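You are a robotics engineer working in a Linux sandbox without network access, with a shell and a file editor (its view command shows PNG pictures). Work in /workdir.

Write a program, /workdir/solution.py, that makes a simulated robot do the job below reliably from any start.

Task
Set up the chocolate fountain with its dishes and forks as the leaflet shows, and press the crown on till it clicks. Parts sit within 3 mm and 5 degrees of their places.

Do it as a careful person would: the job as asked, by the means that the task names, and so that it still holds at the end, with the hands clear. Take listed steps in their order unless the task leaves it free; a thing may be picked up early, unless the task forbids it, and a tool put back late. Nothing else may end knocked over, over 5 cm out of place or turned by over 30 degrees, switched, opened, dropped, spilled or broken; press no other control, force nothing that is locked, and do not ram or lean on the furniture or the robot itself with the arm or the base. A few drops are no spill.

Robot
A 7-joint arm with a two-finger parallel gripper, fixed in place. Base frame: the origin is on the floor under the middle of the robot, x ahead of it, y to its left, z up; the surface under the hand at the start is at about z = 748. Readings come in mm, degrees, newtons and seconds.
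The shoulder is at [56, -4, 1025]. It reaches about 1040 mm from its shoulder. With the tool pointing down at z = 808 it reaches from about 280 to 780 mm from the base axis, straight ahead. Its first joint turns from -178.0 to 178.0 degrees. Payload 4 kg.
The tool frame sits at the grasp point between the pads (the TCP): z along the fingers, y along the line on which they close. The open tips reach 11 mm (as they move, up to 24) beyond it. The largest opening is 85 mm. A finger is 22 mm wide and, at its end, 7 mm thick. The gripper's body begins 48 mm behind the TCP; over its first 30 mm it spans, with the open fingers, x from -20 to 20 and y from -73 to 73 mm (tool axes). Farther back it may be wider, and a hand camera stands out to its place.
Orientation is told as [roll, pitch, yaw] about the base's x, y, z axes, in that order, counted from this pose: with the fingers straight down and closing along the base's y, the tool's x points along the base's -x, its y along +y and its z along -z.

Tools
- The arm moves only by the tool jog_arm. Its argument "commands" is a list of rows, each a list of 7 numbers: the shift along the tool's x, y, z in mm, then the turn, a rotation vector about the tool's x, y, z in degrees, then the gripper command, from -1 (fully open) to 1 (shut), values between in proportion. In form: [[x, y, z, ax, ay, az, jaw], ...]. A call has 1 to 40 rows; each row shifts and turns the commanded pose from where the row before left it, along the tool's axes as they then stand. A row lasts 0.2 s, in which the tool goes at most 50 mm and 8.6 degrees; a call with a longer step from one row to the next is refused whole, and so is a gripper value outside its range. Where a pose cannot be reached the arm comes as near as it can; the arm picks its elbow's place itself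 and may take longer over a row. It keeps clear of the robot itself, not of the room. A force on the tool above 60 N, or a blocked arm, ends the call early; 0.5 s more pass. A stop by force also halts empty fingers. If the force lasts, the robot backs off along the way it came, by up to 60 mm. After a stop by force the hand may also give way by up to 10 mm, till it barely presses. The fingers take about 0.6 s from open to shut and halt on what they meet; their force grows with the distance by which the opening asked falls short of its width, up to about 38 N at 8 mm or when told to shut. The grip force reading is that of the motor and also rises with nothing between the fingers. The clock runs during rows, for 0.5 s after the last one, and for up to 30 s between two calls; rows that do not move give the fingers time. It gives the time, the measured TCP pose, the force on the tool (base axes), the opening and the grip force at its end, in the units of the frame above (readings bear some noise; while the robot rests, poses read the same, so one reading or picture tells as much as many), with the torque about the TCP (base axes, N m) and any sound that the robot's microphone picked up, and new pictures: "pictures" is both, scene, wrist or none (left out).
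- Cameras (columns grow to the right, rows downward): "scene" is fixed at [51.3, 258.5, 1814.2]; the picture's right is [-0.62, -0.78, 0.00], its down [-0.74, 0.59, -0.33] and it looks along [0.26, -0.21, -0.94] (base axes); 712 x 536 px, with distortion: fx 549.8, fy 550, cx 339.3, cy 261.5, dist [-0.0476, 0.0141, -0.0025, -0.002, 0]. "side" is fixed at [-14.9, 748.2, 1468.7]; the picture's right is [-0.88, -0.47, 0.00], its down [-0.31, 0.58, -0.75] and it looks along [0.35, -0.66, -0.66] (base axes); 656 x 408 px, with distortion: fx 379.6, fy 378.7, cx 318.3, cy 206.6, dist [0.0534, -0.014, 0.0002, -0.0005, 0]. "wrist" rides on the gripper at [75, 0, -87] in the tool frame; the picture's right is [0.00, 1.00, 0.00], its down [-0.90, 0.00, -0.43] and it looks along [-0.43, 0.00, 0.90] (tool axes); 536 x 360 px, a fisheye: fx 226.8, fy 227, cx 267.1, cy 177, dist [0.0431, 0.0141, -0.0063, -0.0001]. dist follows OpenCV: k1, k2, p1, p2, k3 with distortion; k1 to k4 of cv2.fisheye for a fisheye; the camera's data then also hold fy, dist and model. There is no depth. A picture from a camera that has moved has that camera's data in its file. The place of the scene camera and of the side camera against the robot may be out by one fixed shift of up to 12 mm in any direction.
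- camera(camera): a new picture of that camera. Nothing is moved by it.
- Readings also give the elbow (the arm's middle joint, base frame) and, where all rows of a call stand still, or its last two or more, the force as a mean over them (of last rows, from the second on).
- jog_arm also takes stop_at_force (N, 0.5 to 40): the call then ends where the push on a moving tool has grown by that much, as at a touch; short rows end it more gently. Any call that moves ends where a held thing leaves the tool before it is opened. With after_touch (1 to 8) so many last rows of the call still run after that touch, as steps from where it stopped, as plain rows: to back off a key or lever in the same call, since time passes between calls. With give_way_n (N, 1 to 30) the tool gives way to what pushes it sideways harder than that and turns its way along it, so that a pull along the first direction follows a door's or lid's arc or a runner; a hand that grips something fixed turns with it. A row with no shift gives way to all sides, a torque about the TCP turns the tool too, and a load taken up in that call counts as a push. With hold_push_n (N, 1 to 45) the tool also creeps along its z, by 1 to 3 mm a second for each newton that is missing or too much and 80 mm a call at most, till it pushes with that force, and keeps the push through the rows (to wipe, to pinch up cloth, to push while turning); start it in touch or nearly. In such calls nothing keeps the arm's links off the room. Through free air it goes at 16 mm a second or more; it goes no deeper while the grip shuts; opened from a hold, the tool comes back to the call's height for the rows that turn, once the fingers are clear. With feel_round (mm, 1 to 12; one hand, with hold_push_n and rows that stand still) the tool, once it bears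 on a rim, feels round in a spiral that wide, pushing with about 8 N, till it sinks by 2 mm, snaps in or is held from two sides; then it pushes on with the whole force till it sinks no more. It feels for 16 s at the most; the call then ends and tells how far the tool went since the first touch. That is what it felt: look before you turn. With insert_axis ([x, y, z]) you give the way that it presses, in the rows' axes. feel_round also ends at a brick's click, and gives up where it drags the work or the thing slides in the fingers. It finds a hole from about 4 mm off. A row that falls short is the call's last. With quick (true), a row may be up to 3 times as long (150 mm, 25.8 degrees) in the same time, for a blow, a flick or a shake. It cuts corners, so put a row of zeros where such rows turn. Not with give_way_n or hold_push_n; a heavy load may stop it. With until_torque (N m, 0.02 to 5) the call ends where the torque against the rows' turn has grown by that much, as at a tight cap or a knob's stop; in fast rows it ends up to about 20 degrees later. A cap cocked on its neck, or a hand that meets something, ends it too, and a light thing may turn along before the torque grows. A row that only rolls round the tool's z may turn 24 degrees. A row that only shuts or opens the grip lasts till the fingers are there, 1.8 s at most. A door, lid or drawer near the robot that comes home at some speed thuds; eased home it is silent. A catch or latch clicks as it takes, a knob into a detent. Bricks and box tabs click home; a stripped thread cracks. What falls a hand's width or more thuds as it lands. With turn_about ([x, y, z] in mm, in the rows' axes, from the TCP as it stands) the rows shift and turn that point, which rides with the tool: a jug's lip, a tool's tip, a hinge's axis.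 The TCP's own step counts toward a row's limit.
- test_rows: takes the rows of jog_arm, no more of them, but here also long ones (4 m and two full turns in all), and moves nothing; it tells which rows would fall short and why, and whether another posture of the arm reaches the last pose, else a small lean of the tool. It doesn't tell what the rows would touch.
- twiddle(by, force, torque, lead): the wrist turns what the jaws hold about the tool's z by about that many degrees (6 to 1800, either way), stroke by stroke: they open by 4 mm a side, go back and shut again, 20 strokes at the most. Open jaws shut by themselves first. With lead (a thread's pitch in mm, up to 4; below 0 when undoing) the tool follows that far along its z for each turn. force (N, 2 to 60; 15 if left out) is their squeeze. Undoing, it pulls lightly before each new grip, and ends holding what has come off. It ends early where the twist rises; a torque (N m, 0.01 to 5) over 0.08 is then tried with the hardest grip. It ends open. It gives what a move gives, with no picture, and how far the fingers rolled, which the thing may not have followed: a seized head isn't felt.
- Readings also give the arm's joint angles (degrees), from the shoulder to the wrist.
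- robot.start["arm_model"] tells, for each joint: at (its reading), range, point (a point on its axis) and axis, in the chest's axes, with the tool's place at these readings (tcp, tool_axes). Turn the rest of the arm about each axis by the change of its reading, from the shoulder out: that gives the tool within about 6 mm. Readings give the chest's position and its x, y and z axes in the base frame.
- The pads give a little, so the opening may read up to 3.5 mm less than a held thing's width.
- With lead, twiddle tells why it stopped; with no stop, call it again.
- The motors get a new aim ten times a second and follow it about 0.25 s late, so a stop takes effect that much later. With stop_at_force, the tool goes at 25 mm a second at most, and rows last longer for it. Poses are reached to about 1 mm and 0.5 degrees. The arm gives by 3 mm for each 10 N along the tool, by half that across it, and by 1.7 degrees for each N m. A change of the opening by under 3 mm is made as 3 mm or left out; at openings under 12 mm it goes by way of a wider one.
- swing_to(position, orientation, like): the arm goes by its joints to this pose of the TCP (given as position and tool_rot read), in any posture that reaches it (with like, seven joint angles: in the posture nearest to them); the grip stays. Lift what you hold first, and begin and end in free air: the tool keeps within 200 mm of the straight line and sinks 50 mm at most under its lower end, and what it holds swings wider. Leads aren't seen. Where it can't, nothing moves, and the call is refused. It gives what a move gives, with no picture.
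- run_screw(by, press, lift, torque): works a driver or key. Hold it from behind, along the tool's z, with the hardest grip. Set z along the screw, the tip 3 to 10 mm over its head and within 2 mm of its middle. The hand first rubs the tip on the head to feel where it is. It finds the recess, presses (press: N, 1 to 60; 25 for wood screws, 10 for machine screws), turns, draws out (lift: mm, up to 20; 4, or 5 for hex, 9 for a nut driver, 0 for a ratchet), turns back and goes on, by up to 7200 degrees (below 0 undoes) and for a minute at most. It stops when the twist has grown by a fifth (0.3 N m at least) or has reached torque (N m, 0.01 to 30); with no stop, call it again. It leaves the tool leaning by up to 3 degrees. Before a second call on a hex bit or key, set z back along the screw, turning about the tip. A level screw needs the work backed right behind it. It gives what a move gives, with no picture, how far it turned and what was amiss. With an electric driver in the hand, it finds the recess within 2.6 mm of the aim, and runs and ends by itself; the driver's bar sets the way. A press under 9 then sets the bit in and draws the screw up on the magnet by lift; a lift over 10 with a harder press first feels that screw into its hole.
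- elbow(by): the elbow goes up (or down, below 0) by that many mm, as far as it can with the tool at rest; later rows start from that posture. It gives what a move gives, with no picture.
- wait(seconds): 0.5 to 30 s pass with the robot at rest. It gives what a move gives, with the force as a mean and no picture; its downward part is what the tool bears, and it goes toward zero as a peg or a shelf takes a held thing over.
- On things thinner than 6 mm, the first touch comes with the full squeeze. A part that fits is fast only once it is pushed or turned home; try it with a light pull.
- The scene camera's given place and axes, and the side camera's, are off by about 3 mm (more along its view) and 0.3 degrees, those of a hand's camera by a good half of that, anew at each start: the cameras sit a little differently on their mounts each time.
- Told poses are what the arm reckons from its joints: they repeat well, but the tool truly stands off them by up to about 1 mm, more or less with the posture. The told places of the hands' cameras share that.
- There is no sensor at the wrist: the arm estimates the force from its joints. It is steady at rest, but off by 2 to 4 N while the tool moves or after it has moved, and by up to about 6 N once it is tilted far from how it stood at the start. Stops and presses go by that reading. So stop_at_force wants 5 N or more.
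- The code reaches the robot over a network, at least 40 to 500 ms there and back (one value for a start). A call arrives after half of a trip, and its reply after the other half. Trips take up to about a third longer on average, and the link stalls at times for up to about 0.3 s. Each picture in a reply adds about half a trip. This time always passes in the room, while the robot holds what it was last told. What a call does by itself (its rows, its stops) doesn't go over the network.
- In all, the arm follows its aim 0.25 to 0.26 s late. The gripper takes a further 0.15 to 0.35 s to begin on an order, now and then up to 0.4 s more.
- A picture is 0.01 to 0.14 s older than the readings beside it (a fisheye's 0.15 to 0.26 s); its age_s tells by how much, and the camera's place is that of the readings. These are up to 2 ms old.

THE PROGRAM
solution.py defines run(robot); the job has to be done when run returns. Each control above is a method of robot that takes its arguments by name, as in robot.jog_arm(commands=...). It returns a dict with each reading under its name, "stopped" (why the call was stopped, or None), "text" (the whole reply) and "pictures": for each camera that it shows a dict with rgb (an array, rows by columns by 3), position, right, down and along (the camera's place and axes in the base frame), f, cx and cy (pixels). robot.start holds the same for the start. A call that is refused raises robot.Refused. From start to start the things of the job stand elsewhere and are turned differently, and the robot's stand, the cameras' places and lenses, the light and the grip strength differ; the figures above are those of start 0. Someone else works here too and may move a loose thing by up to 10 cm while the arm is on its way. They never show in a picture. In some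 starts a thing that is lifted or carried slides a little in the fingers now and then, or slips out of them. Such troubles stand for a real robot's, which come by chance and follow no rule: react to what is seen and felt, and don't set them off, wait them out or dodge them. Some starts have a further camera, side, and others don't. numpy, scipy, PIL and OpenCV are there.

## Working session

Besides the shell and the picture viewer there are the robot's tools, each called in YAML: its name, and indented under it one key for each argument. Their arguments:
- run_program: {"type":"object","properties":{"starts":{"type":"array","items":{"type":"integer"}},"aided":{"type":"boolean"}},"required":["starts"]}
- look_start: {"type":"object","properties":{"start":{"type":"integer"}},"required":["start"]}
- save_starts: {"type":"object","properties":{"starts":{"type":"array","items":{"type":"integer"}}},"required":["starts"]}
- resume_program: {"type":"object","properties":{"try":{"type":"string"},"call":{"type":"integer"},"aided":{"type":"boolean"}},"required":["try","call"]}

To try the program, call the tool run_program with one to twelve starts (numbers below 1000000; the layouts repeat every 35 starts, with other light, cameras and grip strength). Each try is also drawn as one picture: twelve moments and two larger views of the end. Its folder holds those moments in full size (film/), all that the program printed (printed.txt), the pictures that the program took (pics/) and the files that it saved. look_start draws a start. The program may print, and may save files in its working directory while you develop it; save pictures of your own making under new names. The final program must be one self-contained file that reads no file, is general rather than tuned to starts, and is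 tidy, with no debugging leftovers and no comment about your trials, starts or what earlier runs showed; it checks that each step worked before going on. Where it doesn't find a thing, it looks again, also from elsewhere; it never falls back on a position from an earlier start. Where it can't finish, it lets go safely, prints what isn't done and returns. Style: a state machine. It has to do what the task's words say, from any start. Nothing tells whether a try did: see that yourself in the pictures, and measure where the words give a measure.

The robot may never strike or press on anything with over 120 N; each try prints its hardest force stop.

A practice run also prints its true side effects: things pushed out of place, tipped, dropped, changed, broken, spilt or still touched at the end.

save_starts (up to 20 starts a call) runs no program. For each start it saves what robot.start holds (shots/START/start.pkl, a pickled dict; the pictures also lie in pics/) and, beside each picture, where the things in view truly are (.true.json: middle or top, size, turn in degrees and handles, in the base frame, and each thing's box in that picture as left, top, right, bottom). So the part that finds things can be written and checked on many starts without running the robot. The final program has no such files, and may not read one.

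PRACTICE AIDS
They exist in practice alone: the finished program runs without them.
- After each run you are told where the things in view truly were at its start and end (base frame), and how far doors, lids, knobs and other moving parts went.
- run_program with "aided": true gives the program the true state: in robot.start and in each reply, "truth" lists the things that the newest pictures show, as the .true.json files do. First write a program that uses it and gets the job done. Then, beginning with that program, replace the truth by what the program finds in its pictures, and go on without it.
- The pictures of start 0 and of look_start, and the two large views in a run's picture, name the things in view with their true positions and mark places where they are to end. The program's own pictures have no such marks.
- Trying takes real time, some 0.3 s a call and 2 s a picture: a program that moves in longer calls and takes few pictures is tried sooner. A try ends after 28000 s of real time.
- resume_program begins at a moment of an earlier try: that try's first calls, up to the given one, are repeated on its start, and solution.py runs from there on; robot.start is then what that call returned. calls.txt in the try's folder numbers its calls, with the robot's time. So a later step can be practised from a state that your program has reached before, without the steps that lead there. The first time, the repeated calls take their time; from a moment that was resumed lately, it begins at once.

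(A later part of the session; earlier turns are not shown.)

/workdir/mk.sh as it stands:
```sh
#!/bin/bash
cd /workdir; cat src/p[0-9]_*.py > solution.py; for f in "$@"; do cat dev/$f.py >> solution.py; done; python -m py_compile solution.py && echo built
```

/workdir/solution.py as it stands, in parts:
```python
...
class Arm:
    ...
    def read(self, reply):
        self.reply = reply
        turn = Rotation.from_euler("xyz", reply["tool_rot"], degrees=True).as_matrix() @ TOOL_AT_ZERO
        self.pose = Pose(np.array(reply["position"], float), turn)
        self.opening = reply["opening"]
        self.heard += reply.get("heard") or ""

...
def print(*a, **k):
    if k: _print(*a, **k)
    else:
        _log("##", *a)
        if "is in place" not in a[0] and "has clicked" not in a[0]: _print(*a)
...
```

```bash
cd /workdir; python dev/ends.py 042; python dev/sum2.py runs/042*; python dev/drift.py 042 | sed -n 3,7p; grep -h recentre runs/042*/trace.txt | cut -c1-150
```

```text
8
basin        mean [-0.09 -0.64] sd [0.41 0.3 ] pct50/90/max [0.77 1.15 1.15]  vs basin [0. 0.] vs tower [1.   1.41]
auger        mean [ 0.09 -0.34] sd [0.31 0.24] pct50/90/max [0.43 0.73 0.87]  vs basin [0. 1.] vs tower [1. 1.]
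tower        mean [ 0.21 -0.51] sd [0.79 0.56] pct50/90/max [0.91 1.72 1.86]  vs basin [1.   1.41] vs tower [0. 0.]
large tier   mean [ 0.18 -0.6 ] sd [0.57 0.71] pct50/90/max [0.74 1.91 2.01]  vs basin [1.   1.41] vs tower [0.   1.41]
middle tier  mean [-0.05 -0.42] sd [1.11 0.45] pct50/90/max [1.2  1.69 1.76]  vs basin [1.21 2.  ] vs tower [0.5  1.41]
small tier   mean [ 0.3  -0.25] sd [0.7 0.5] pct50/90/max [0.84 1.37 1.66]  vs basin [1. 2.] vs tower [0. 1.]
crown        mean [ 0.21 -0.51] sd [0.79 0.56] pct50/90/max [0.91 1.72 1.86]  vs basin [1.   1.41] vs tower [0. 0.]
[]
042_start1004 
042_start1020 CARRY>SET_DOWN banana dish v79; SET_DOWN>FIND_PART banana dish v79
042_start1033 
042_start1057 FIND_PART>FIND_PART basin v15
042_start176 
042_start234 
042_start3010 FIND_PART>FIND_PART crown v70; FIND_PART>FIND_PART crown v82; FIND_PART>FIND_PART crown v94; SHORT FIND_PART crown
042_start3020 
tower             8 foot-aim [0.44 0.7 ] [0.33 0.46]  seated-foot [-0.98 -1.22] [0.46 0.65]  seated-aim [-0.54 -0.52] [0.61 0.72]
large tier        8 foot-aim [0.36 0.33] [0.46 0.28]  seated-foot [-0.19 -0.26] [0.67 0.29]  seated-aim [0.18 0.08] [0.43 0.5 ]
middle tier       8 foot-aim [0.25 0.21] [0.56 0.18]  seated-foot [-0.36 -0.11] [1.01 0.27]  seated-aim [-0.11  0.1 ] [0.73 0.38]
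small tier        8 foot-aim [0.52 0.22] [0.36 0.29]  seated-foot [-0.49 -0.47] [0.6  0.49]  seated-aim [ 0.03 -0.25] [0.52 0.4 ]
crown             8 foot-aim [0.48 0.19] [0.32 0.23]  seated-foot [-0.36 -0.04] [0.68 0.41]  seated-aim [0.11 0.15] [0.51 0.35]
  recentre tower [-0.5  1.1  0. ] -> [ 0.3 -0.1  0.1] F [0.6, 0.8, -1.5] -> [-0.8, 0.8, -2.7] True
  recentre large tier [-0.2 -1.1 -1.1] -> [0.1 0.4 0.7] F [0.8, 1.5, -1.9] -> [0.4, 0.8, -3.0] True
  recentre middle tier [ 0.1  0.7 -0.6] -> [-0.4  0.2 -0.2] F [0.6, 1.3, -2.2] -> [1.2, 2.0, -2.9] True
  recentre small tier [-0.   0.3  0.6] -> [-0.   0.3  0.4] F [-0.3, 0.5, -1.7] -> [-0.3, 0.5, -1.7] True
  recentre tower [0.3 1.5 0.1] -> [0.  0.2 0.5] F [0.6, 2.4, 0.8] -> [-0.4, 2.1, 0.4] True
  recentre large tier [-0.4  0.6 -1. ] -> [-0.2  0.4  0.5] F [2.4, 4.0, 0.8] -> [2.0, 4.5, 0.7] True
  recentre middle tier [ 0.4  0.4 -1.2] -> [0.4 0.4 0.1] F [2.1, 2.0, 0.9] -> [1.7, 2.7, 0.6] True
  recentre small tier [-0.2  0.4 -0.4] -> [ 0.4 -0.4 -0.2] F [2.1, 4.2, -0.1] -> [2.8, 2.8, 0.7] True
  recentre tower [ 0.   1.2 -0.8] -> [-0.4  0.2 -0.2] F [2.4, -0.3, -1.7] -> [2.3, -0.1, -1.5] True
  recentre large tier [-1.2  0.2 -1.4] -> [-0.1 -0.1  0. ] F [3.3, 0.4, -0.8] -> [2.5, 0.1, -1.5] True
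  recentre middle tier [-0.3 -0.6  0.7] -> [0.1 0.2 0.6] F [3.3, -0.1, 0.2] -> [3.4, 0.1, -0.1] True
  recentre small tier [-0.3  0.3  0.2] -> [ 0.5 -0.1 -0.4] F [3.7, -1.2, -1.0] -> [2.7, 0.2, -1.0] True
  recentre tower [ 0.5 -0.8 -0.7] -> [-0.3  0.3 -0.2] F [0.9, 0.2, -2.0] -> [1.2, -0.8, -2.2] True
  recentre large tier [-0.5 -0.7 -0.2] -> [-0.4  0.3 -0.2] F [0.2, -0.9, -1.6] -> [0.7, -1.4, -1.8] True
  recentre middle tier [ 0.2 -0.3 -0.7] -> [-0.7 -0.5  0.5] F [0.4, -1.3, -1.7] -> [0.4, -1.6, -1.6] True
  recentre small tier [ 0.3 -0.5  0. ] -> [ 0.4 -0.5  0.2] F [-0.6, -2.9, 0.9] -> [-0.6, -2.8, 0.9] True
  recentre tower [-0.7 -0.6 -1.1] -> [ 0.1 -0.2 -0.1] F [-0.6, 0.7, -1.0] -> [-1.0, -0.5, -0.6] True
  recentre large tier [-0.3 -0.1 -0.6] -> [-0.6  0.1 -0. ] F [2.6, -1.4, 1.8] -> [1.1, -0.6, 0.1] True
  recentre middle tier [ 0.3 -0.1 -1. ] -> [ 0.5  0.3 -0. ] F [0.1, -0.7, 1.1] -> [-0.4, -1.8, 0.8] True
  recentre small tier [-0.1  0.1  0.2] -> [-0.1  0.2  0.3] F [-0.8, -1.7, 0.8] -> [-0.7, -1.7, 0.9] True
  recentre tower [-0.6 -0.6 -0.8] -> [-0.4  0.4  0.4] F [0.5, 0.7, 2.3] -> [0.3, 0.0, -1.0] True
  recentre large tier [ 0.3  0.5 -0.1] -> [ 0.1 -0.2  0.2] F [-0.2, 0.5, 2.4] -> [-1.0, 1.5, 2.3] True
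  recentre middle tier [-0.2  0.7 -1.3] -> [-0.4  0.6 -0.2] F [-0.5, -1.5, 3.3] -> [-0.8, 1.7, 3.4] True
  recentre small tier [-0.2  0.4 -0.4] -> [-0.2  0.4 -0.2] F [-1.2, -0.3, 4.5] -> [-1.3, -0.5, 4.5] True
  recentre tower [-0.6 -0.4 -0.4] -> [-0.8  0.4 -0. ] F [-0.3, 0.3, -0.8] -> [-0.6, -0.2, -1.3] True
  recentre large tier [-0.3 -0.8 -0.7] -> [0.1 0.6 0.1] F [0.4, 0.4, -0.6] -> [-1.7, -0.1, -1.8] True
  recentre middle tier [ 0.3  0.1 -0.4] -> [-0.6  0.6 -0.2] F [-1.4, 0.0, 0.3] -> [0.3, 0.0, -0.9] True
  recentre small tier [-0.   0.3 -0.5] -> [-0.   0.3 -0.5] F [-0.2, 0.6, 0.6] -> [-0.2, 0.4, 0.8] True
  recentre tower [-0.3  0.8 -0.4] -> [ 0.4 -0.1 -0.4] F [-1.7, -2.0, -0.3] -> [-1.7, -1.4, -0.6] True
  recentre large tier [-0.8 -0.7 -0.7] -> [0.2 0.4 0.2] F [-1.8, 0.5, 0.6] -> [-1.0, -1.0, -1.2] True
  recentre middle tier [-0.  -0.1 -0.3] -> [-0.  -0.1 -0.6] F [-0.5, -2.0, 1.5] -> [-0.7, -1.9, 1.2] True
  recentre small tier [ 0.  -0.1  0. ] -> [0.  0.  0.5] F [-0.6, 0.8, -0.6] -> [-0.7, 0.6, -0.6] True
```

```bash
cd /workdir; mkdir -p bak/042; cp src/* bak/042/; ./mk.sh; cat src/p3_vision.py
```

```text
built

# ---------------------------------------------------------------- seeing

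class View:
    """A wrist picture with its camera, its edges and a mask of where the room shows in it."""

    DIRECTIONS = 12

    def __init__(self, picture, tool, opening, mount, balance):
        self.tool, self.opening = tool, opening
        left, _, right = np.linalg.svd(np.array([picture["right"], picture["down"], picture["along"]]).T)
        self.told = Pose(np.array(picture["position"], float), left @ right)
        self.focal = np.array([picture["f"], picture.get("fy", picture["f"])])
        self.centre = np.array([picture["cx"], picture["cy"]])
        self.distortion = np.array(picture["dist"], float)
        self.rgb = cv2.GaussianBlur(picture["rgb"].astype(np.float32), (0, 0), 0.7)
        self.size = np.array(self.rgb.shape[1::-1])
        red, green, blue = np.moveaxis(self.rgb / 255, 2, 0)
        channels = np.dstack([(red + green + blue) / 3, red - green, blue - (red + green) / 2])
        gain = 0.5 / np.sqrt(cv2.GaussianBlur(channels[..., 0], (0, 0), 5)[..., None] + 0.03)
        self.slope_x = gain * cv2.Scharr(channels, -1, 1, 0, scale=1 / 32)
        self.slope_y = gain * cv2.Scharr(channels, -1, 0, 1, scale=1 / 32)
        self.hsv = cv2.cvtColor(np.minimum(self.rgb / 255 * balance, 1).astype(np.float32), cv2.COLOR_RGB2HSV)
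        self.edge_maps, self.tint_maps = None, {}
        self.remount(mount)

    def remount(self, mount):
        """Corrects the camera's told place by the mount's shift and turn, and masks the hand."""
        self.camera = self.told.carrying(Pose(mount[:3], rotation(mount[3:])))
        self.mask = np.zeros(self.rgb.shape[:2], np.uint8)
        cv2.circle(self.mask, self.centre.astype(int).tolist(), int(self.size[0] * 0.47), 1, -1)
        self.mask[:3] = self.mask[-3:] = 0
        for block in hand_blocks(self.opening):
            self.cover(self.tool.world((block[:, None] + block).reshape(-1, 3) / 2))

    def cover(self, points):
        """Masks a convex thing that stands in the way."""
        outline = cv2.convexHull(self.project(points).round().astype(np.int32))
        cv2.fillConvexPoly(self.mask, outline, 0)
        cv2.polylines(self.mask, [outline], True, 0, 2)

    def behind(self, solids):
        """This view with the solids masked, for looking at what lies round them."""
        view = copy.copy(self)
        view.mask, view.edge_maps, view.tint_maps = self.mask.copy(), None, {}
        for shape, pose in solids:
            view.cover(pose.world(shape.hull))
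        return view

    def project(self, points, camera=None):
        local = (camera or self.camera).local(points)
        off_axis = np.hypot(local[..., 0], local[..., 1]) + 1e-9
        angle = np.minimum(np.arctan2(off_axis, local[..., 2]), 1.6)
        scale = angle * np.polyval([*self.distortion[::-1], 1], angle * angle) / off_axis
        return local[..., :2] * scale[..., None] * self.focal + self.centre

    def point_at_height(self, pixel, z):
        flat = (pixel - self.centre) / self.focal
        radius = np.linalg.norm(flat) + 1e-9
        angles = np.linspace(0, 1.5, 200)
        angle = np.interp(radius, angles * np.polyval([*self.distortion[::-1], 1], angles ** 2), angles)
        ray = self.camera.turn @ [*(flat / radius * np.sin(angle)), np.cos(angle)]
        return self.camera.origin + ray * (z - self.camera.origin[2]) / min(ray[2], -0.05)

    def cells(self, pixels):
        cells = np.clip(np.rint(pixels).astype(int), 0, self.size - 1)
        return cells[..., 1], cells[..., 0]

    def shows(self, pixels):
        return self.mask[self.cells(pixels)] > 0

    def outline(self, shape, pose):
        """Points of the shape's edges, with their pixels, their normals in the picture and weights."""
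        points, directions, weights = shape.contours(pose.local(self.camera.origin))
        points, directions = pose.world(points), directions @ pose.turn.T
        pixels = self.project(points)
        along = self.project(points + 0.1 * directions) - pixels
        weights = weights * np.linalg.norm(np.cross(directions, unit(points - self.camera.origin)), axis=1)
        return points, pixels, unit(along[:, ::-1] * [1, -1]), weights

    @staticmethod
    def plainness(contrast):
        contrast = np.maximum(contrast - 0.003, 0)
        return contrast / (contrast + 0.012)

    def edges_across(self, pixels, normals, reach):
        """Offsets along the normals, and for each pixel how plain an edge lies at each offset."""
        offsets = np.arange(-reach, reach + 0.01, 0.25)
        spots = (pixels[:, None] + normals[:, None] * offsets[:, None]).astype(np.float32)
        dx, dy = (cv2.remap(slope, spots, None, cv2.INTER_CUBIC) for slope in (self.slope_x, self.slope_y))
        nx, ny = normals[:, 0, None, None], normals[:, 1, None, None]
        step, skew = np.linalg.norm(dx * nx + dy * ny, axis=2), np.linalg.norm(dy * nx - dx * ny, axis=2)
        peak = (step >= np.roll(step, 1, 1)) & (step > np.roll(step, -1, 1)) & self.shows(spots)
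        peak[:, [0, -1]] = False
        return offsets, peak * self.plainness(step - 1.3 * skew)

    def tinted(self, tint):
        if tint not in self.tint_maps:
            self.tint_maps[tint] = np.where(self.mask > 0, tint.likeness(self.hsv), 0.6)
        return self.tint_maps[tint]

    def nearby_edges(self):
        """For each direction of the normal, a map of how plain an edge lies within two pixels."""
        if self.edge_maps is None:
            xx, yy = (self.slope_x ** 2).sum(2), (self.slope_y ** 2).sum(2)
            xy = (self.slope_x * self.slope_y).sum(2)
            angle, contrast = np.arctan2(2 * xy, xx - yy) / 2, np.sqrt(np.hypot(xx - yy, 2 * xy))
            rows, columns = np.indices(angle.shape, np.float32)
            ahead, behind = (cv2.remap(contrast, columns + sign * np.cos(angle), rows + sign * np.sin(angle),
                                       cv2.INTER_LINEAR) for sign in (1, -1))
            edges = self.plainness(contrast) * (contrast >= np.maximum(ahead, behind)) * self.mask
            maps = []
            for direction in np.arange(self.DIRECTIONS) * np.pi / self.DIRECTIONS:
                aligned = edges * np.clip(6 * np.abs(np.cos(angle - direction)) - 5, 0, 1).astype(np.float32)
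                near = np.maximum(cv2.dilate(aligned, np.ones((3, 3))), 0.6 * cv2.dilate(aligned, np.ones((5, 5))))
                maps.append(np.where(self.mask > 0, near, UNSEEN))
            self.edge_maps = np.array(maps, np.float32)
        return self.edge_maps


UNSEEN = 0.25
RANDOM = np.random.default_rng(0)


def edge_rates(view, points, pixels, normals, pivot, freedom):
    """How many pixels each edge moves along its normal for each row of `freedom`."""
    shifts = freedom[:, None, :3] + np.cross(np.radians(freedom[:, None, 3:]), points - pivot)
    return ((view.project(points + 0.01 * shifts) - pixels) * normals).sum(2).T * 100


def blurred(edges, width):
    """Spreads each edge over about `width` pixels to either side."""
    spread = edges.copy()
    for shift in range(1, int(9 * width)):
        weight = np.exp(-0.5 * (shift / 4 / width) ** 2)
        spread[:, shift:] = np.maximum(spread[:, shift:], weight * edges[:, :-shift])
        spread[:, :-shift] = np.maximum(spread[:, :-shift], weight * edges[:, shift:])
    return spread


def agreement(shape, pose, views):
    """The share of the shape's edges that the views confirm, from 0 to 1."""
    scores = []
    for view in views:
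        points, pixels, normals, weights = view.outline(shape, pose)
        offsets, edges = view.edges_across(pixels, normals, 2.5)
        tolerance = np.maximum(0.8, 0.55 * view.focal[0] / np.linalg.norm(points - view.camera.origin, axis=1))
        found = (edges * np.exp(-0.5 * (offsets / tolerance[:, None]) ** 2)).max(1)
        shown = view.shows(pixels)
        weights = np.where(shown, weights, 0.15 * weights)
        scores.append((weights @ np.where(shown, found, UNSEEN), weights.sum()))
    return float(np.divide(*np.sum(scores, 0)))


def fit(shape, pose, views, freedom, pivot=None):
    """The pose near the given one at which the shape's edges lie best on those of the views.

    Each row of `freedom` is a shift and a turn by which the pose is likely to be off.
    """
    local_pivot = shape.middle if pivot is None else pivot
    total = np.zeros(len(freedom))
    for spread, width in ((1.0, 1.3), (0.5, 0.9), (0.2, 0.6)):
        pivot = pose.world(local_pivot)
        tables = []
        for view in views:
            points, pixels, normals, weights = view.outline(shape, pose)
            offsets, edges = view.edges_across(pixels, normals, 12)
            edges = np.where(view.shows(pixels)[:, None], blurred(edges, width), 0)
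            tables.append((edge_rates(view, points, pixels, normals, pivot, freedom), edges * weights[:, None],
                           weights * view.shows(pixels)))
        rates, edges, weights = (np.concatenate(column) for column in zip(*tables))
        best, cloud = np.zeros(len(freedom)), spread * np.eye(len(freedom))
        for count in (900, 300, 300, 200):
            trials = best + RANDOM.normal(size=(count, len(freedom))) @ cloud
            trials[0] = best
            cells = np.clip(np.rint((trials @ rates.T - offsets[0]) * 4).astype(int), 0, len(offsets) - 1)
            scores = edges[np.arange(len(edges)), cells].sum(1) / (weights.sum() + 1e-9)
            scores -= 0.006 * ((total + trials) ** 2).sum(1)
            elite = trials[np.argsort(-scores)[:16]]
            best, cloud = elite[0], 0.8 * np.linalg.cholesky(np.cov(elite.T) + 1e-6 * np.eye(len(freedom))).T
        total += best
        pose = pose.moved(best @ freedom, pivot)
    for _ in range(2):
        pivot = pose.world(local_pivot)
        matches = [(view, *matched_edges(view, shape, pose)) for view in views]
        rates = np.vstack([edge_rates(view, *match[:3], pivot, freedom) for view, *match in matches])
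        step = weighted_step(rates, *(np.concatenate([match[i] for match in matches]) for i in (4, 5)), total)
        total += step
        pose = pose.moved(step @ freedom, pivot)
    return pose


def matched_edges(view, shape, pose):
    """The shape's edge points, their pixels and normals, how far off the picture's edges lie, and weights."""
    points, pixels, normals, _ = view.outline(shape, pose)
    offsets, edges = view.edges_across(pixels, normals, 2.5)
    edges = edges / (1 + (offsets / 0.7) ** 2)
    return points, pixels, normals, offsets[edges.argmax(1)], edges.max(1) * view.shows(pixels)


def weighted_step(rates, misses, weights, so_far):
    """A least-squares step that is drawn toward undoing `so_far`, all in units of the likely error."""
    weighted = rates.T * weights
    return np.linalg.solve(weighted @ rates + np.eye(len(so_far)), weighted @ misses - so_far)


def loose(pose, shift, tilt):
    """Freedom to shift in every direction and to tilt the axis."""
    return np.vstack([shift * np.eye(3, 6), tilt * np.hstack([np.zeros((2, 3)), pose.turn[:, :2].T])])


def level(shift, rise, turn=0.0):
    """Freedom of a thing that stands upright."""
    return np.diag([shift, shift, rise, 0, 0, turn])[[0, 1, 2, 5] if turn else [0, 1, 2]]


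TILE, TILE_STEP = 45.0, 3.0
TILE_SHIFTS = np.stack(np.meshgrid(*[np.arange(-21, 21.1, TILE_STEP)] * 2), -1).reshape(-1, 2)


def edge_scores(shape, pose, view):
    """How well the shape's edges are confirmed for each shift within a tile."""
    points, _, normals, weights = (column[::shape.thinning] for column in view.outline(shape, pose))
    bins = np.rint(np.arctan2(normals[:, 1], normals[:, 0]) / np.pi * view.DIRECTIONS).astype(int)
    return view.nearby_edges()[(bins % view.DIRECTIONS, *view.cells(slid(view, points)))] @ weights / weights.sum()


def colouring(part, pose, view, locate):
    """From 0.2 to 1: how much the picture has the part's colours where they should be."""
    found, total = 0.01, 0.01
    for tint, points, normals in part.patches:
        facing = (unit(pose.local(view.camera.origin) - points) * normals).sum(1)
        shown = facing > 0.05
        found = found + view.tinted(tint)[view.cells(locate(view, pose.world(points[shown])))] @ facing[shown]
        total += facing[shown].sum()
    return np.clip(1.4 * found / total, 0.2, 1)


def ribbing(pose, view):
    """From 0.7 to 1.4: how much more plainly the auger's flights show than any pattern beside them."""
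    axis = pose.world(np.outer(np.linspace(10, 112, 40), UP))
    aside = unit(np.cross(pose.axis, axis - view.camera.origin))
    along = unit(view.project(axis + pose.axis) - view.project(axis))
    pixels = view.project(axis + np.multiply.outer([-5, -2.5, 2.5, 5, -16, -13, 13, 16], aside))
    dx, dy = view.slope_x[view.cells(pixels)], view.slope_y[view.cells(pixels)]
    changes = np.linalg.norm([dx[:4] * along[:, :1] + dy[:4] * along[:, 1:], np.hypot(dx[4:], dy[4:])], axis=-1)
    inside, beside = np.where(view.shows(pixels).reshape(changes.shape), view.plainness(changes), 0.3).mean((1, 2))
    return np.clip(inside / (beside + 1e-9), 0.7, 1.4)


def likeness(part, pose, views):
    """How sure it is that the part is in this pose, from its edges and its looks."""
    colours = np.mean([colouring(part, pose, view, View.project) for view in views])
    pattern = np.mean([ribbing(pose, view) for view in views]) if part.shape is AUGER else 1
    return agreement(part.outline(pose), pose, views) * colours * pattern


def best_of(results):
    """The (score, pose) with the highest score."""
    return max(results, key=lambda result: result[0], default=(0, None))


def best_shift(pose, scores):
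    return scores.max(), pose.shifted([*TILE_SHIFTS[scores.argmax()], 0])


def slid(view, points):
    """Pixels of the points for each shift within a tile."""
    pixels = view.project(points)
    rates = (view.project(points + np.eye(3)[:2, None]) - pixels).reshape(2, -1)
    return pixels + (TILE_SHIFTS @ rates).reshape(len(TILE_SHIFTS), len(points), 2)


def tiles(centre, reach):
    steps = np.arange(-np.ceil(reach / TILE - 0.5), reach / TILE + 0.5) * TILE
    return [centre + [x, y, 0] for x in steps for y in steps if np.hypot(x, y) < reach + 0.6 * TILE]


def distinct(shape, guesses, count):
    """The best few of the scored poses that differ from each other."""
    chosen = []
    for _, pose in sorted(guesses, key=lambda guess: -guess[0]):
        twins = [other for other in chosen if np.linalg.norm(pose.world(shape.middle) - other.world(shape.middle)) < 14]
        if len(twins) < 5 and all(np.abs(pose.turn - other.turn).max() > 0.12 or abs(pose.origin[2] - other.origin[2]) > 5
                                  for other in twins):
            chosen.append(pose)
            if len(chosen) == count:
                break
    return chosen


def clearest(views, point, count):
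    """The views that show the point best."""
    def drawback(view):
        pixel = view.project(point)
        hidden = 1 - view.shows(pixel + 18 * circle(1, 0, 8)[0][:, :2]).mean()
        return np.linalg.norm(point - view.camera.origin) + 0.8 * np.linalg.norm(pixel - view.centre) + 600 * hidden

    return sorted(views, key=drawback)[:count]


def standing(part):
    """(support, tilt, direction) of a part that stands on the table or a mat, or leans over a mat's edge."""
    stances = [(TABLE_Z, 0, 0), (TABLE_Z + MAT_THICKNESS + 1, 0, 0)]
    if part.resting_tilt:
        stances += [(TABLE_Z, part.resting_tilt, direction) for direction in range(0, 360, 45)]
    return stances


def fallen(part):
    """(support, tilt, direction) of a part that has fallen over."""
    slender = part.shape.slender
    stances = [] if slender else [(TABLE_Z + 7, 180, 0)]
    if part.shape.tips:
        stances += [(TABLE_Z + 7, 88, direction) for direction in range(0, 360, 8 if slender else 20)]
    return stances


def propped(part):
    """(support, tilt, direction) of a part that has come to lie on or against another thing."""
    if part.shape.slender:
        return [(TABLE_Z + 7, tilt, direction) for tilt in (76, 102) for direction in range(0, 360, 8)]
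    slants = [(0, 0)] + [(tilt, direction) for tilt, step in ((17, 45), (35, 30)) for direction in range(0, 360, step)]
    return [(TABLE_Z + height, *slant) for height in (10, 27, 44, 61) for slant in slants]


def grounded(part, pose):
    """The pose at the very height of the table, a mat or a fork's tube, if the part stands or lies flat on one."""
    supports, height = (0, MAT_THICKNESS), pose.origin[2] - TABLE_Z
    if part.stand and abs(pose.tilt - 90) < 3:
        height = pose.world(part.grip_band[1] * UP)[2] - part.shape.radius - TABLE_Z
    elif pose.tilt >= 1:
        return pose
    elif part.shape is FORK:
        supports = (MAT_THICKNESS + 3,)
    return next((pose.shifted((support - height) * UP) for support in supports if abs(height - support) < 4.5), pose)


def measure(part, guess, views):
    """Fits the part near the guess, upright if that shows about as well; gives how sure that is, and the pose."""
    shape = part.outline(guess)
    pose = fit(shape, guess, views, loose(guess, 3, 6 if shape.height < 50 else 2.5))
    score = likeness(part, pose, views)
    if pose.tilt < 8 or (not shape.slender and abs(pose.tilt - 90) > 60):
        freedom, favour = (level(1, 1.5), 0.04) if pose.tilt < 8 else (level(2.5, 2.5), 0)
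        upright = fit(shape, Pose(pose.world(shape.middle) - shape.middle), views, freedom)
        upright_score = likeness(part, upright, views)
        if upright_score + favour > score:
            return upright_score, upright
    return score, pose


def scan_parts(parts, views, places, stances):
    """Scored guesses for parts of one shape, over a tile round each place."""
    shape, guesses = parts[0].shape, {part: [] for part in parts}
    for place in places:
        near = clearest(views, place + shape.middle, 2)
        for stance in stances:
            pose = shape.resting(place, *stance)
            edges = [edge_scores(parts[0].outline(pose), pose, view) for view in near]
            for part in parts:
                scores = np.mean([edge * colouring(part, pose, view, slid) for edge, view in zip(edges, near)], 0)
                guesses[part].append(best_shift(pose, scores * (1.06 if pose.tilt < 1 else 1)))
    return guesses


def pick_out(part, guesses, views, credit):
    """The score and pose of the best of the guesses; credit(part, pose) tells from 0 to 1 how credible a pose is."""
    ranked = sorted(guesses, key=lambda guess: -guess[0])[:200]
    ranked = [(score * credit(part, pose), pose) for score, pose in ranked]
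    results = []
    for guess in distinct(part.shape, [guess for guess in ranked if guess[0] > 0], 8):
        near = clearest(views, guess.world(part.shape.middle), 3)
        score, pose = measure(part, guess, near)
        shown = max(view.shows(view.outline(part.shape, pose)[1]).mean() for view in near)
        results.append((score * min(shown / 0.7, 1) * credit(part, pose), pose))
    return best_of(results)


class Imprint:
    """The edges of a part just as they show once it is gripped, to tell later whether it has slid."""

    def __init__(self, shape, pose, view):
        eye = pose.local(view.camera.origin)
        points, directions, weights = shape.contours(eye)
        _, pixels, normals, _ = view.outline(shape, pose)
        offsets, edges = view.edges_across(pixels, normals, 3.5)
        edges = edges * np.exp(-0.5 * (offsets / 2.5) ** 2)
        sideways = unit(np.cross(directions, points - eye))
        rates = ((view.project(pose.world(points + 0.1 * sideways)) - pixels) * normals).sum(1) * 10
        points = points + sideways * (offsets[edges.argmax(1)] / rates)[:, None]
        plain = edges.max(1) > 0.1
        self.edges = points[plain], directions[plain], (weights * edges.max(1))[plain]

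    def contours(self, eye):
        return self.edges


def fit_held(part, shape, hold, view, slide, shift, swing):
    """Fits a gripped part, which can only slide along its axis, shift along the pads and swing between them."""
    pose, closing = view.tool.carrying(hold), view.tool.turn[:, 1]
    sideways, none = np.cross(pose.axis, closing), np.zeros(3)
    freedom = np.block([[slide * pose.axis, none], [shift * sideways, none], [0.2 * closing, none],
                        [none, swing * closing], [none, 0.2 * swing * sideways]])
    pose = fit(shape, pose, [view], freedom, part.grip_band[1] * UP)
    return agreement(shape, pose, [view]), view.tool.relative(pose)


def measure_held(part, imprint, hold, view):
    """The part's pose in the tool frame, allowing that it has slid or swung between the pads.

    A slender part shows few edges, so it takes much better evidence to believe that it has swung.
    """
    pivot, slender = part.grip_band[1] * UP, part.shape.slender

    def merit(result):
        score, pose = result
        slid = np.linalg.norm(pose.world(pivot) - hold.world(pivot))
        return score - 0.003 * slid - 0.006 * min(angle_between(pose.axis, hold.axis), 10)

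    def moved(swings, shift, swing):
        guesses = [hold.moved(np.r_[-slide * hold.axis, 0, turn, 0], hold.world(pivot))
                   for slide in (-5, 0, 5, 10, 16) for turn in swings]
        return max((fit_held(part, imprint, guess, view, 2.5, shift, swing) for guess in guesses), key=merit)

    best = fit_held(part, imprint, hold, view, 0.4, 0.3, 0.2 if slender else 0.7)
    if slender:
        slid = moved([0], 0.4, 0.1)
        best = slid if merit(slid) > best[0] + 0.05 else best
    swung = moved([0, -7, 7, -18, 18], 1.75, 3.5)
    return swung if merit(swung) > best[0] + (0.25 if slender else 0.06) else best


def drum_spots(view):
    """Where on the table the larger patches of the fountain base's dark red lie."""
    hue, saturation, value = np.moveaxis(view.hsv, 2, 0)
    red = (np.abs(wrapped(hue - 345)) < 20) & (saturation > 0.45) & (value > 0.08) & (view.mask > 0)
    _, _, stats, middles = cv2.connectedComponentsWithStats(red.astype(np.uint8))
    largest = [i for i in 1 + np.argsort(-stats[1:, cv2.CC_STAT_AREA])[:2] if stats[i, cv2.CC_STAT_AREA] > 150]
    return [view.point_at_height(middles[i], TABLE_Z + 50) - 50 * UP for i in largest]


def search_tray(views, places, yaws):
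    poses = [Pose(place, rotation([0, 0, yaw])) for place in places for yaw in yaws]
    guesses = [best_shift(pose, sum(edge_scores(TRAY, pose, view) for view in views)) for pose in poses]
    fits = [fit(TRAY, guess, views, level(3, 2, 1.5)) for guess in distinct(TRAY, guesses, 3)]
    return best_of((agreement(TRAY, pose, views), pose) for pose in fits)


def colour_balance(views, tray):
    """Gains for red, green and blue that take the light's and the camera's cast out of the tray's cream."""
    bare = tray.world(circle(84, TRAY.TOP, 60)[0])
    colours = []
    for view in views:
        pixels = view.project(bare)
        colours.append(view.rgb[view.cells(pixels[view.shows(pixels)])] + 1)
    colours = np.vstack(colours)
    gains = TRAY.CREAM / np.median(colours / colours[:, 1:2], axis=0)
    return gains / gains.min()


def calibrate(views, trays):
    """The tray's pose and the camera mount's error, from views that each have the tray fitted."""
    tray_freedom, mount_freedom = level(5, 0.5, 2), np.array([2, 2, 4, 0.2, 0.2, 0.2])
    start, state = Pose(np.array([*trays[0].origin[:2], TABLE_Z]), trays[0].turn), np.zeros(10)

    def unpack(state):
        return start.moved(state[:4] @ tray_freedom, start.origin), state[4:] * mount_freedom

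    def misses(state):
        tray, mount = unpack(state)
        return np.concatenate([
            ((targets - view.project(tray.world(points), view.told.carrying(Pose(mount[:3], rotation(mount[3:])))))
             * normals).sum(1) for view, points, targets, normals, _ in matches])

    for _ in range(3):
        matches = []
        for view, tray in zip(views, trays):
            points, pixels, normals, offsets, weights = matched_edges(view, TRAY, tray)
            matches.append((view, tray.local(points), pixels + offsets[:, None] * normals, normals, weights))
        for _ in range(2):
            miss = misses(state)
            rates = np.column_stack([(miss - misses(state + nudge)) * 100 for nudge in np.eye(10) / 100])
            state = state + weighted_step(rates, miss, 0.3 * np.concatenate([match[4] for match in matches]), state)
        tray, mount = unpack(state)
        trays = [tray] * len(views)
        for view in views:
            view.remount(mount)
    return tray, mount
```

```bash
cd /workdir; python -m pyflakes solution.py 2>&1 | head; awk 'length>125' solution.py | head; grep -nE "open\(|pickle|truth|trace|debug|TODO|start [0-9]" solution.py; python - <<'EOF'
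import ast,re
s=open('solution.py').read(); t=ast.parse(s)
names=set()
for n in ast.walk(t):
    if isinstance(n,(ast.FunctionDef,ast.ClassDef)): names.add(n.name)
    if isinstance(n,ast.Assign):
        for x in n.targets:
            for y in ast.walk(x):
                if isinstance(y,ast.Name) and y.id.isupper(): names.add(y.id)
                if isinstance(y,ast.Attribute): names.add(y.attr)
print([n for n in sorted(names) if len(re.findall(r'\b'+n+r'\b',s,re.I))<2])
EOF
tail -5 solution.py
```

```text
python3.13: No module named pyflakes
['__post_init__']
        return State.DONE


def run(robot):
    Job(robot).run()
```

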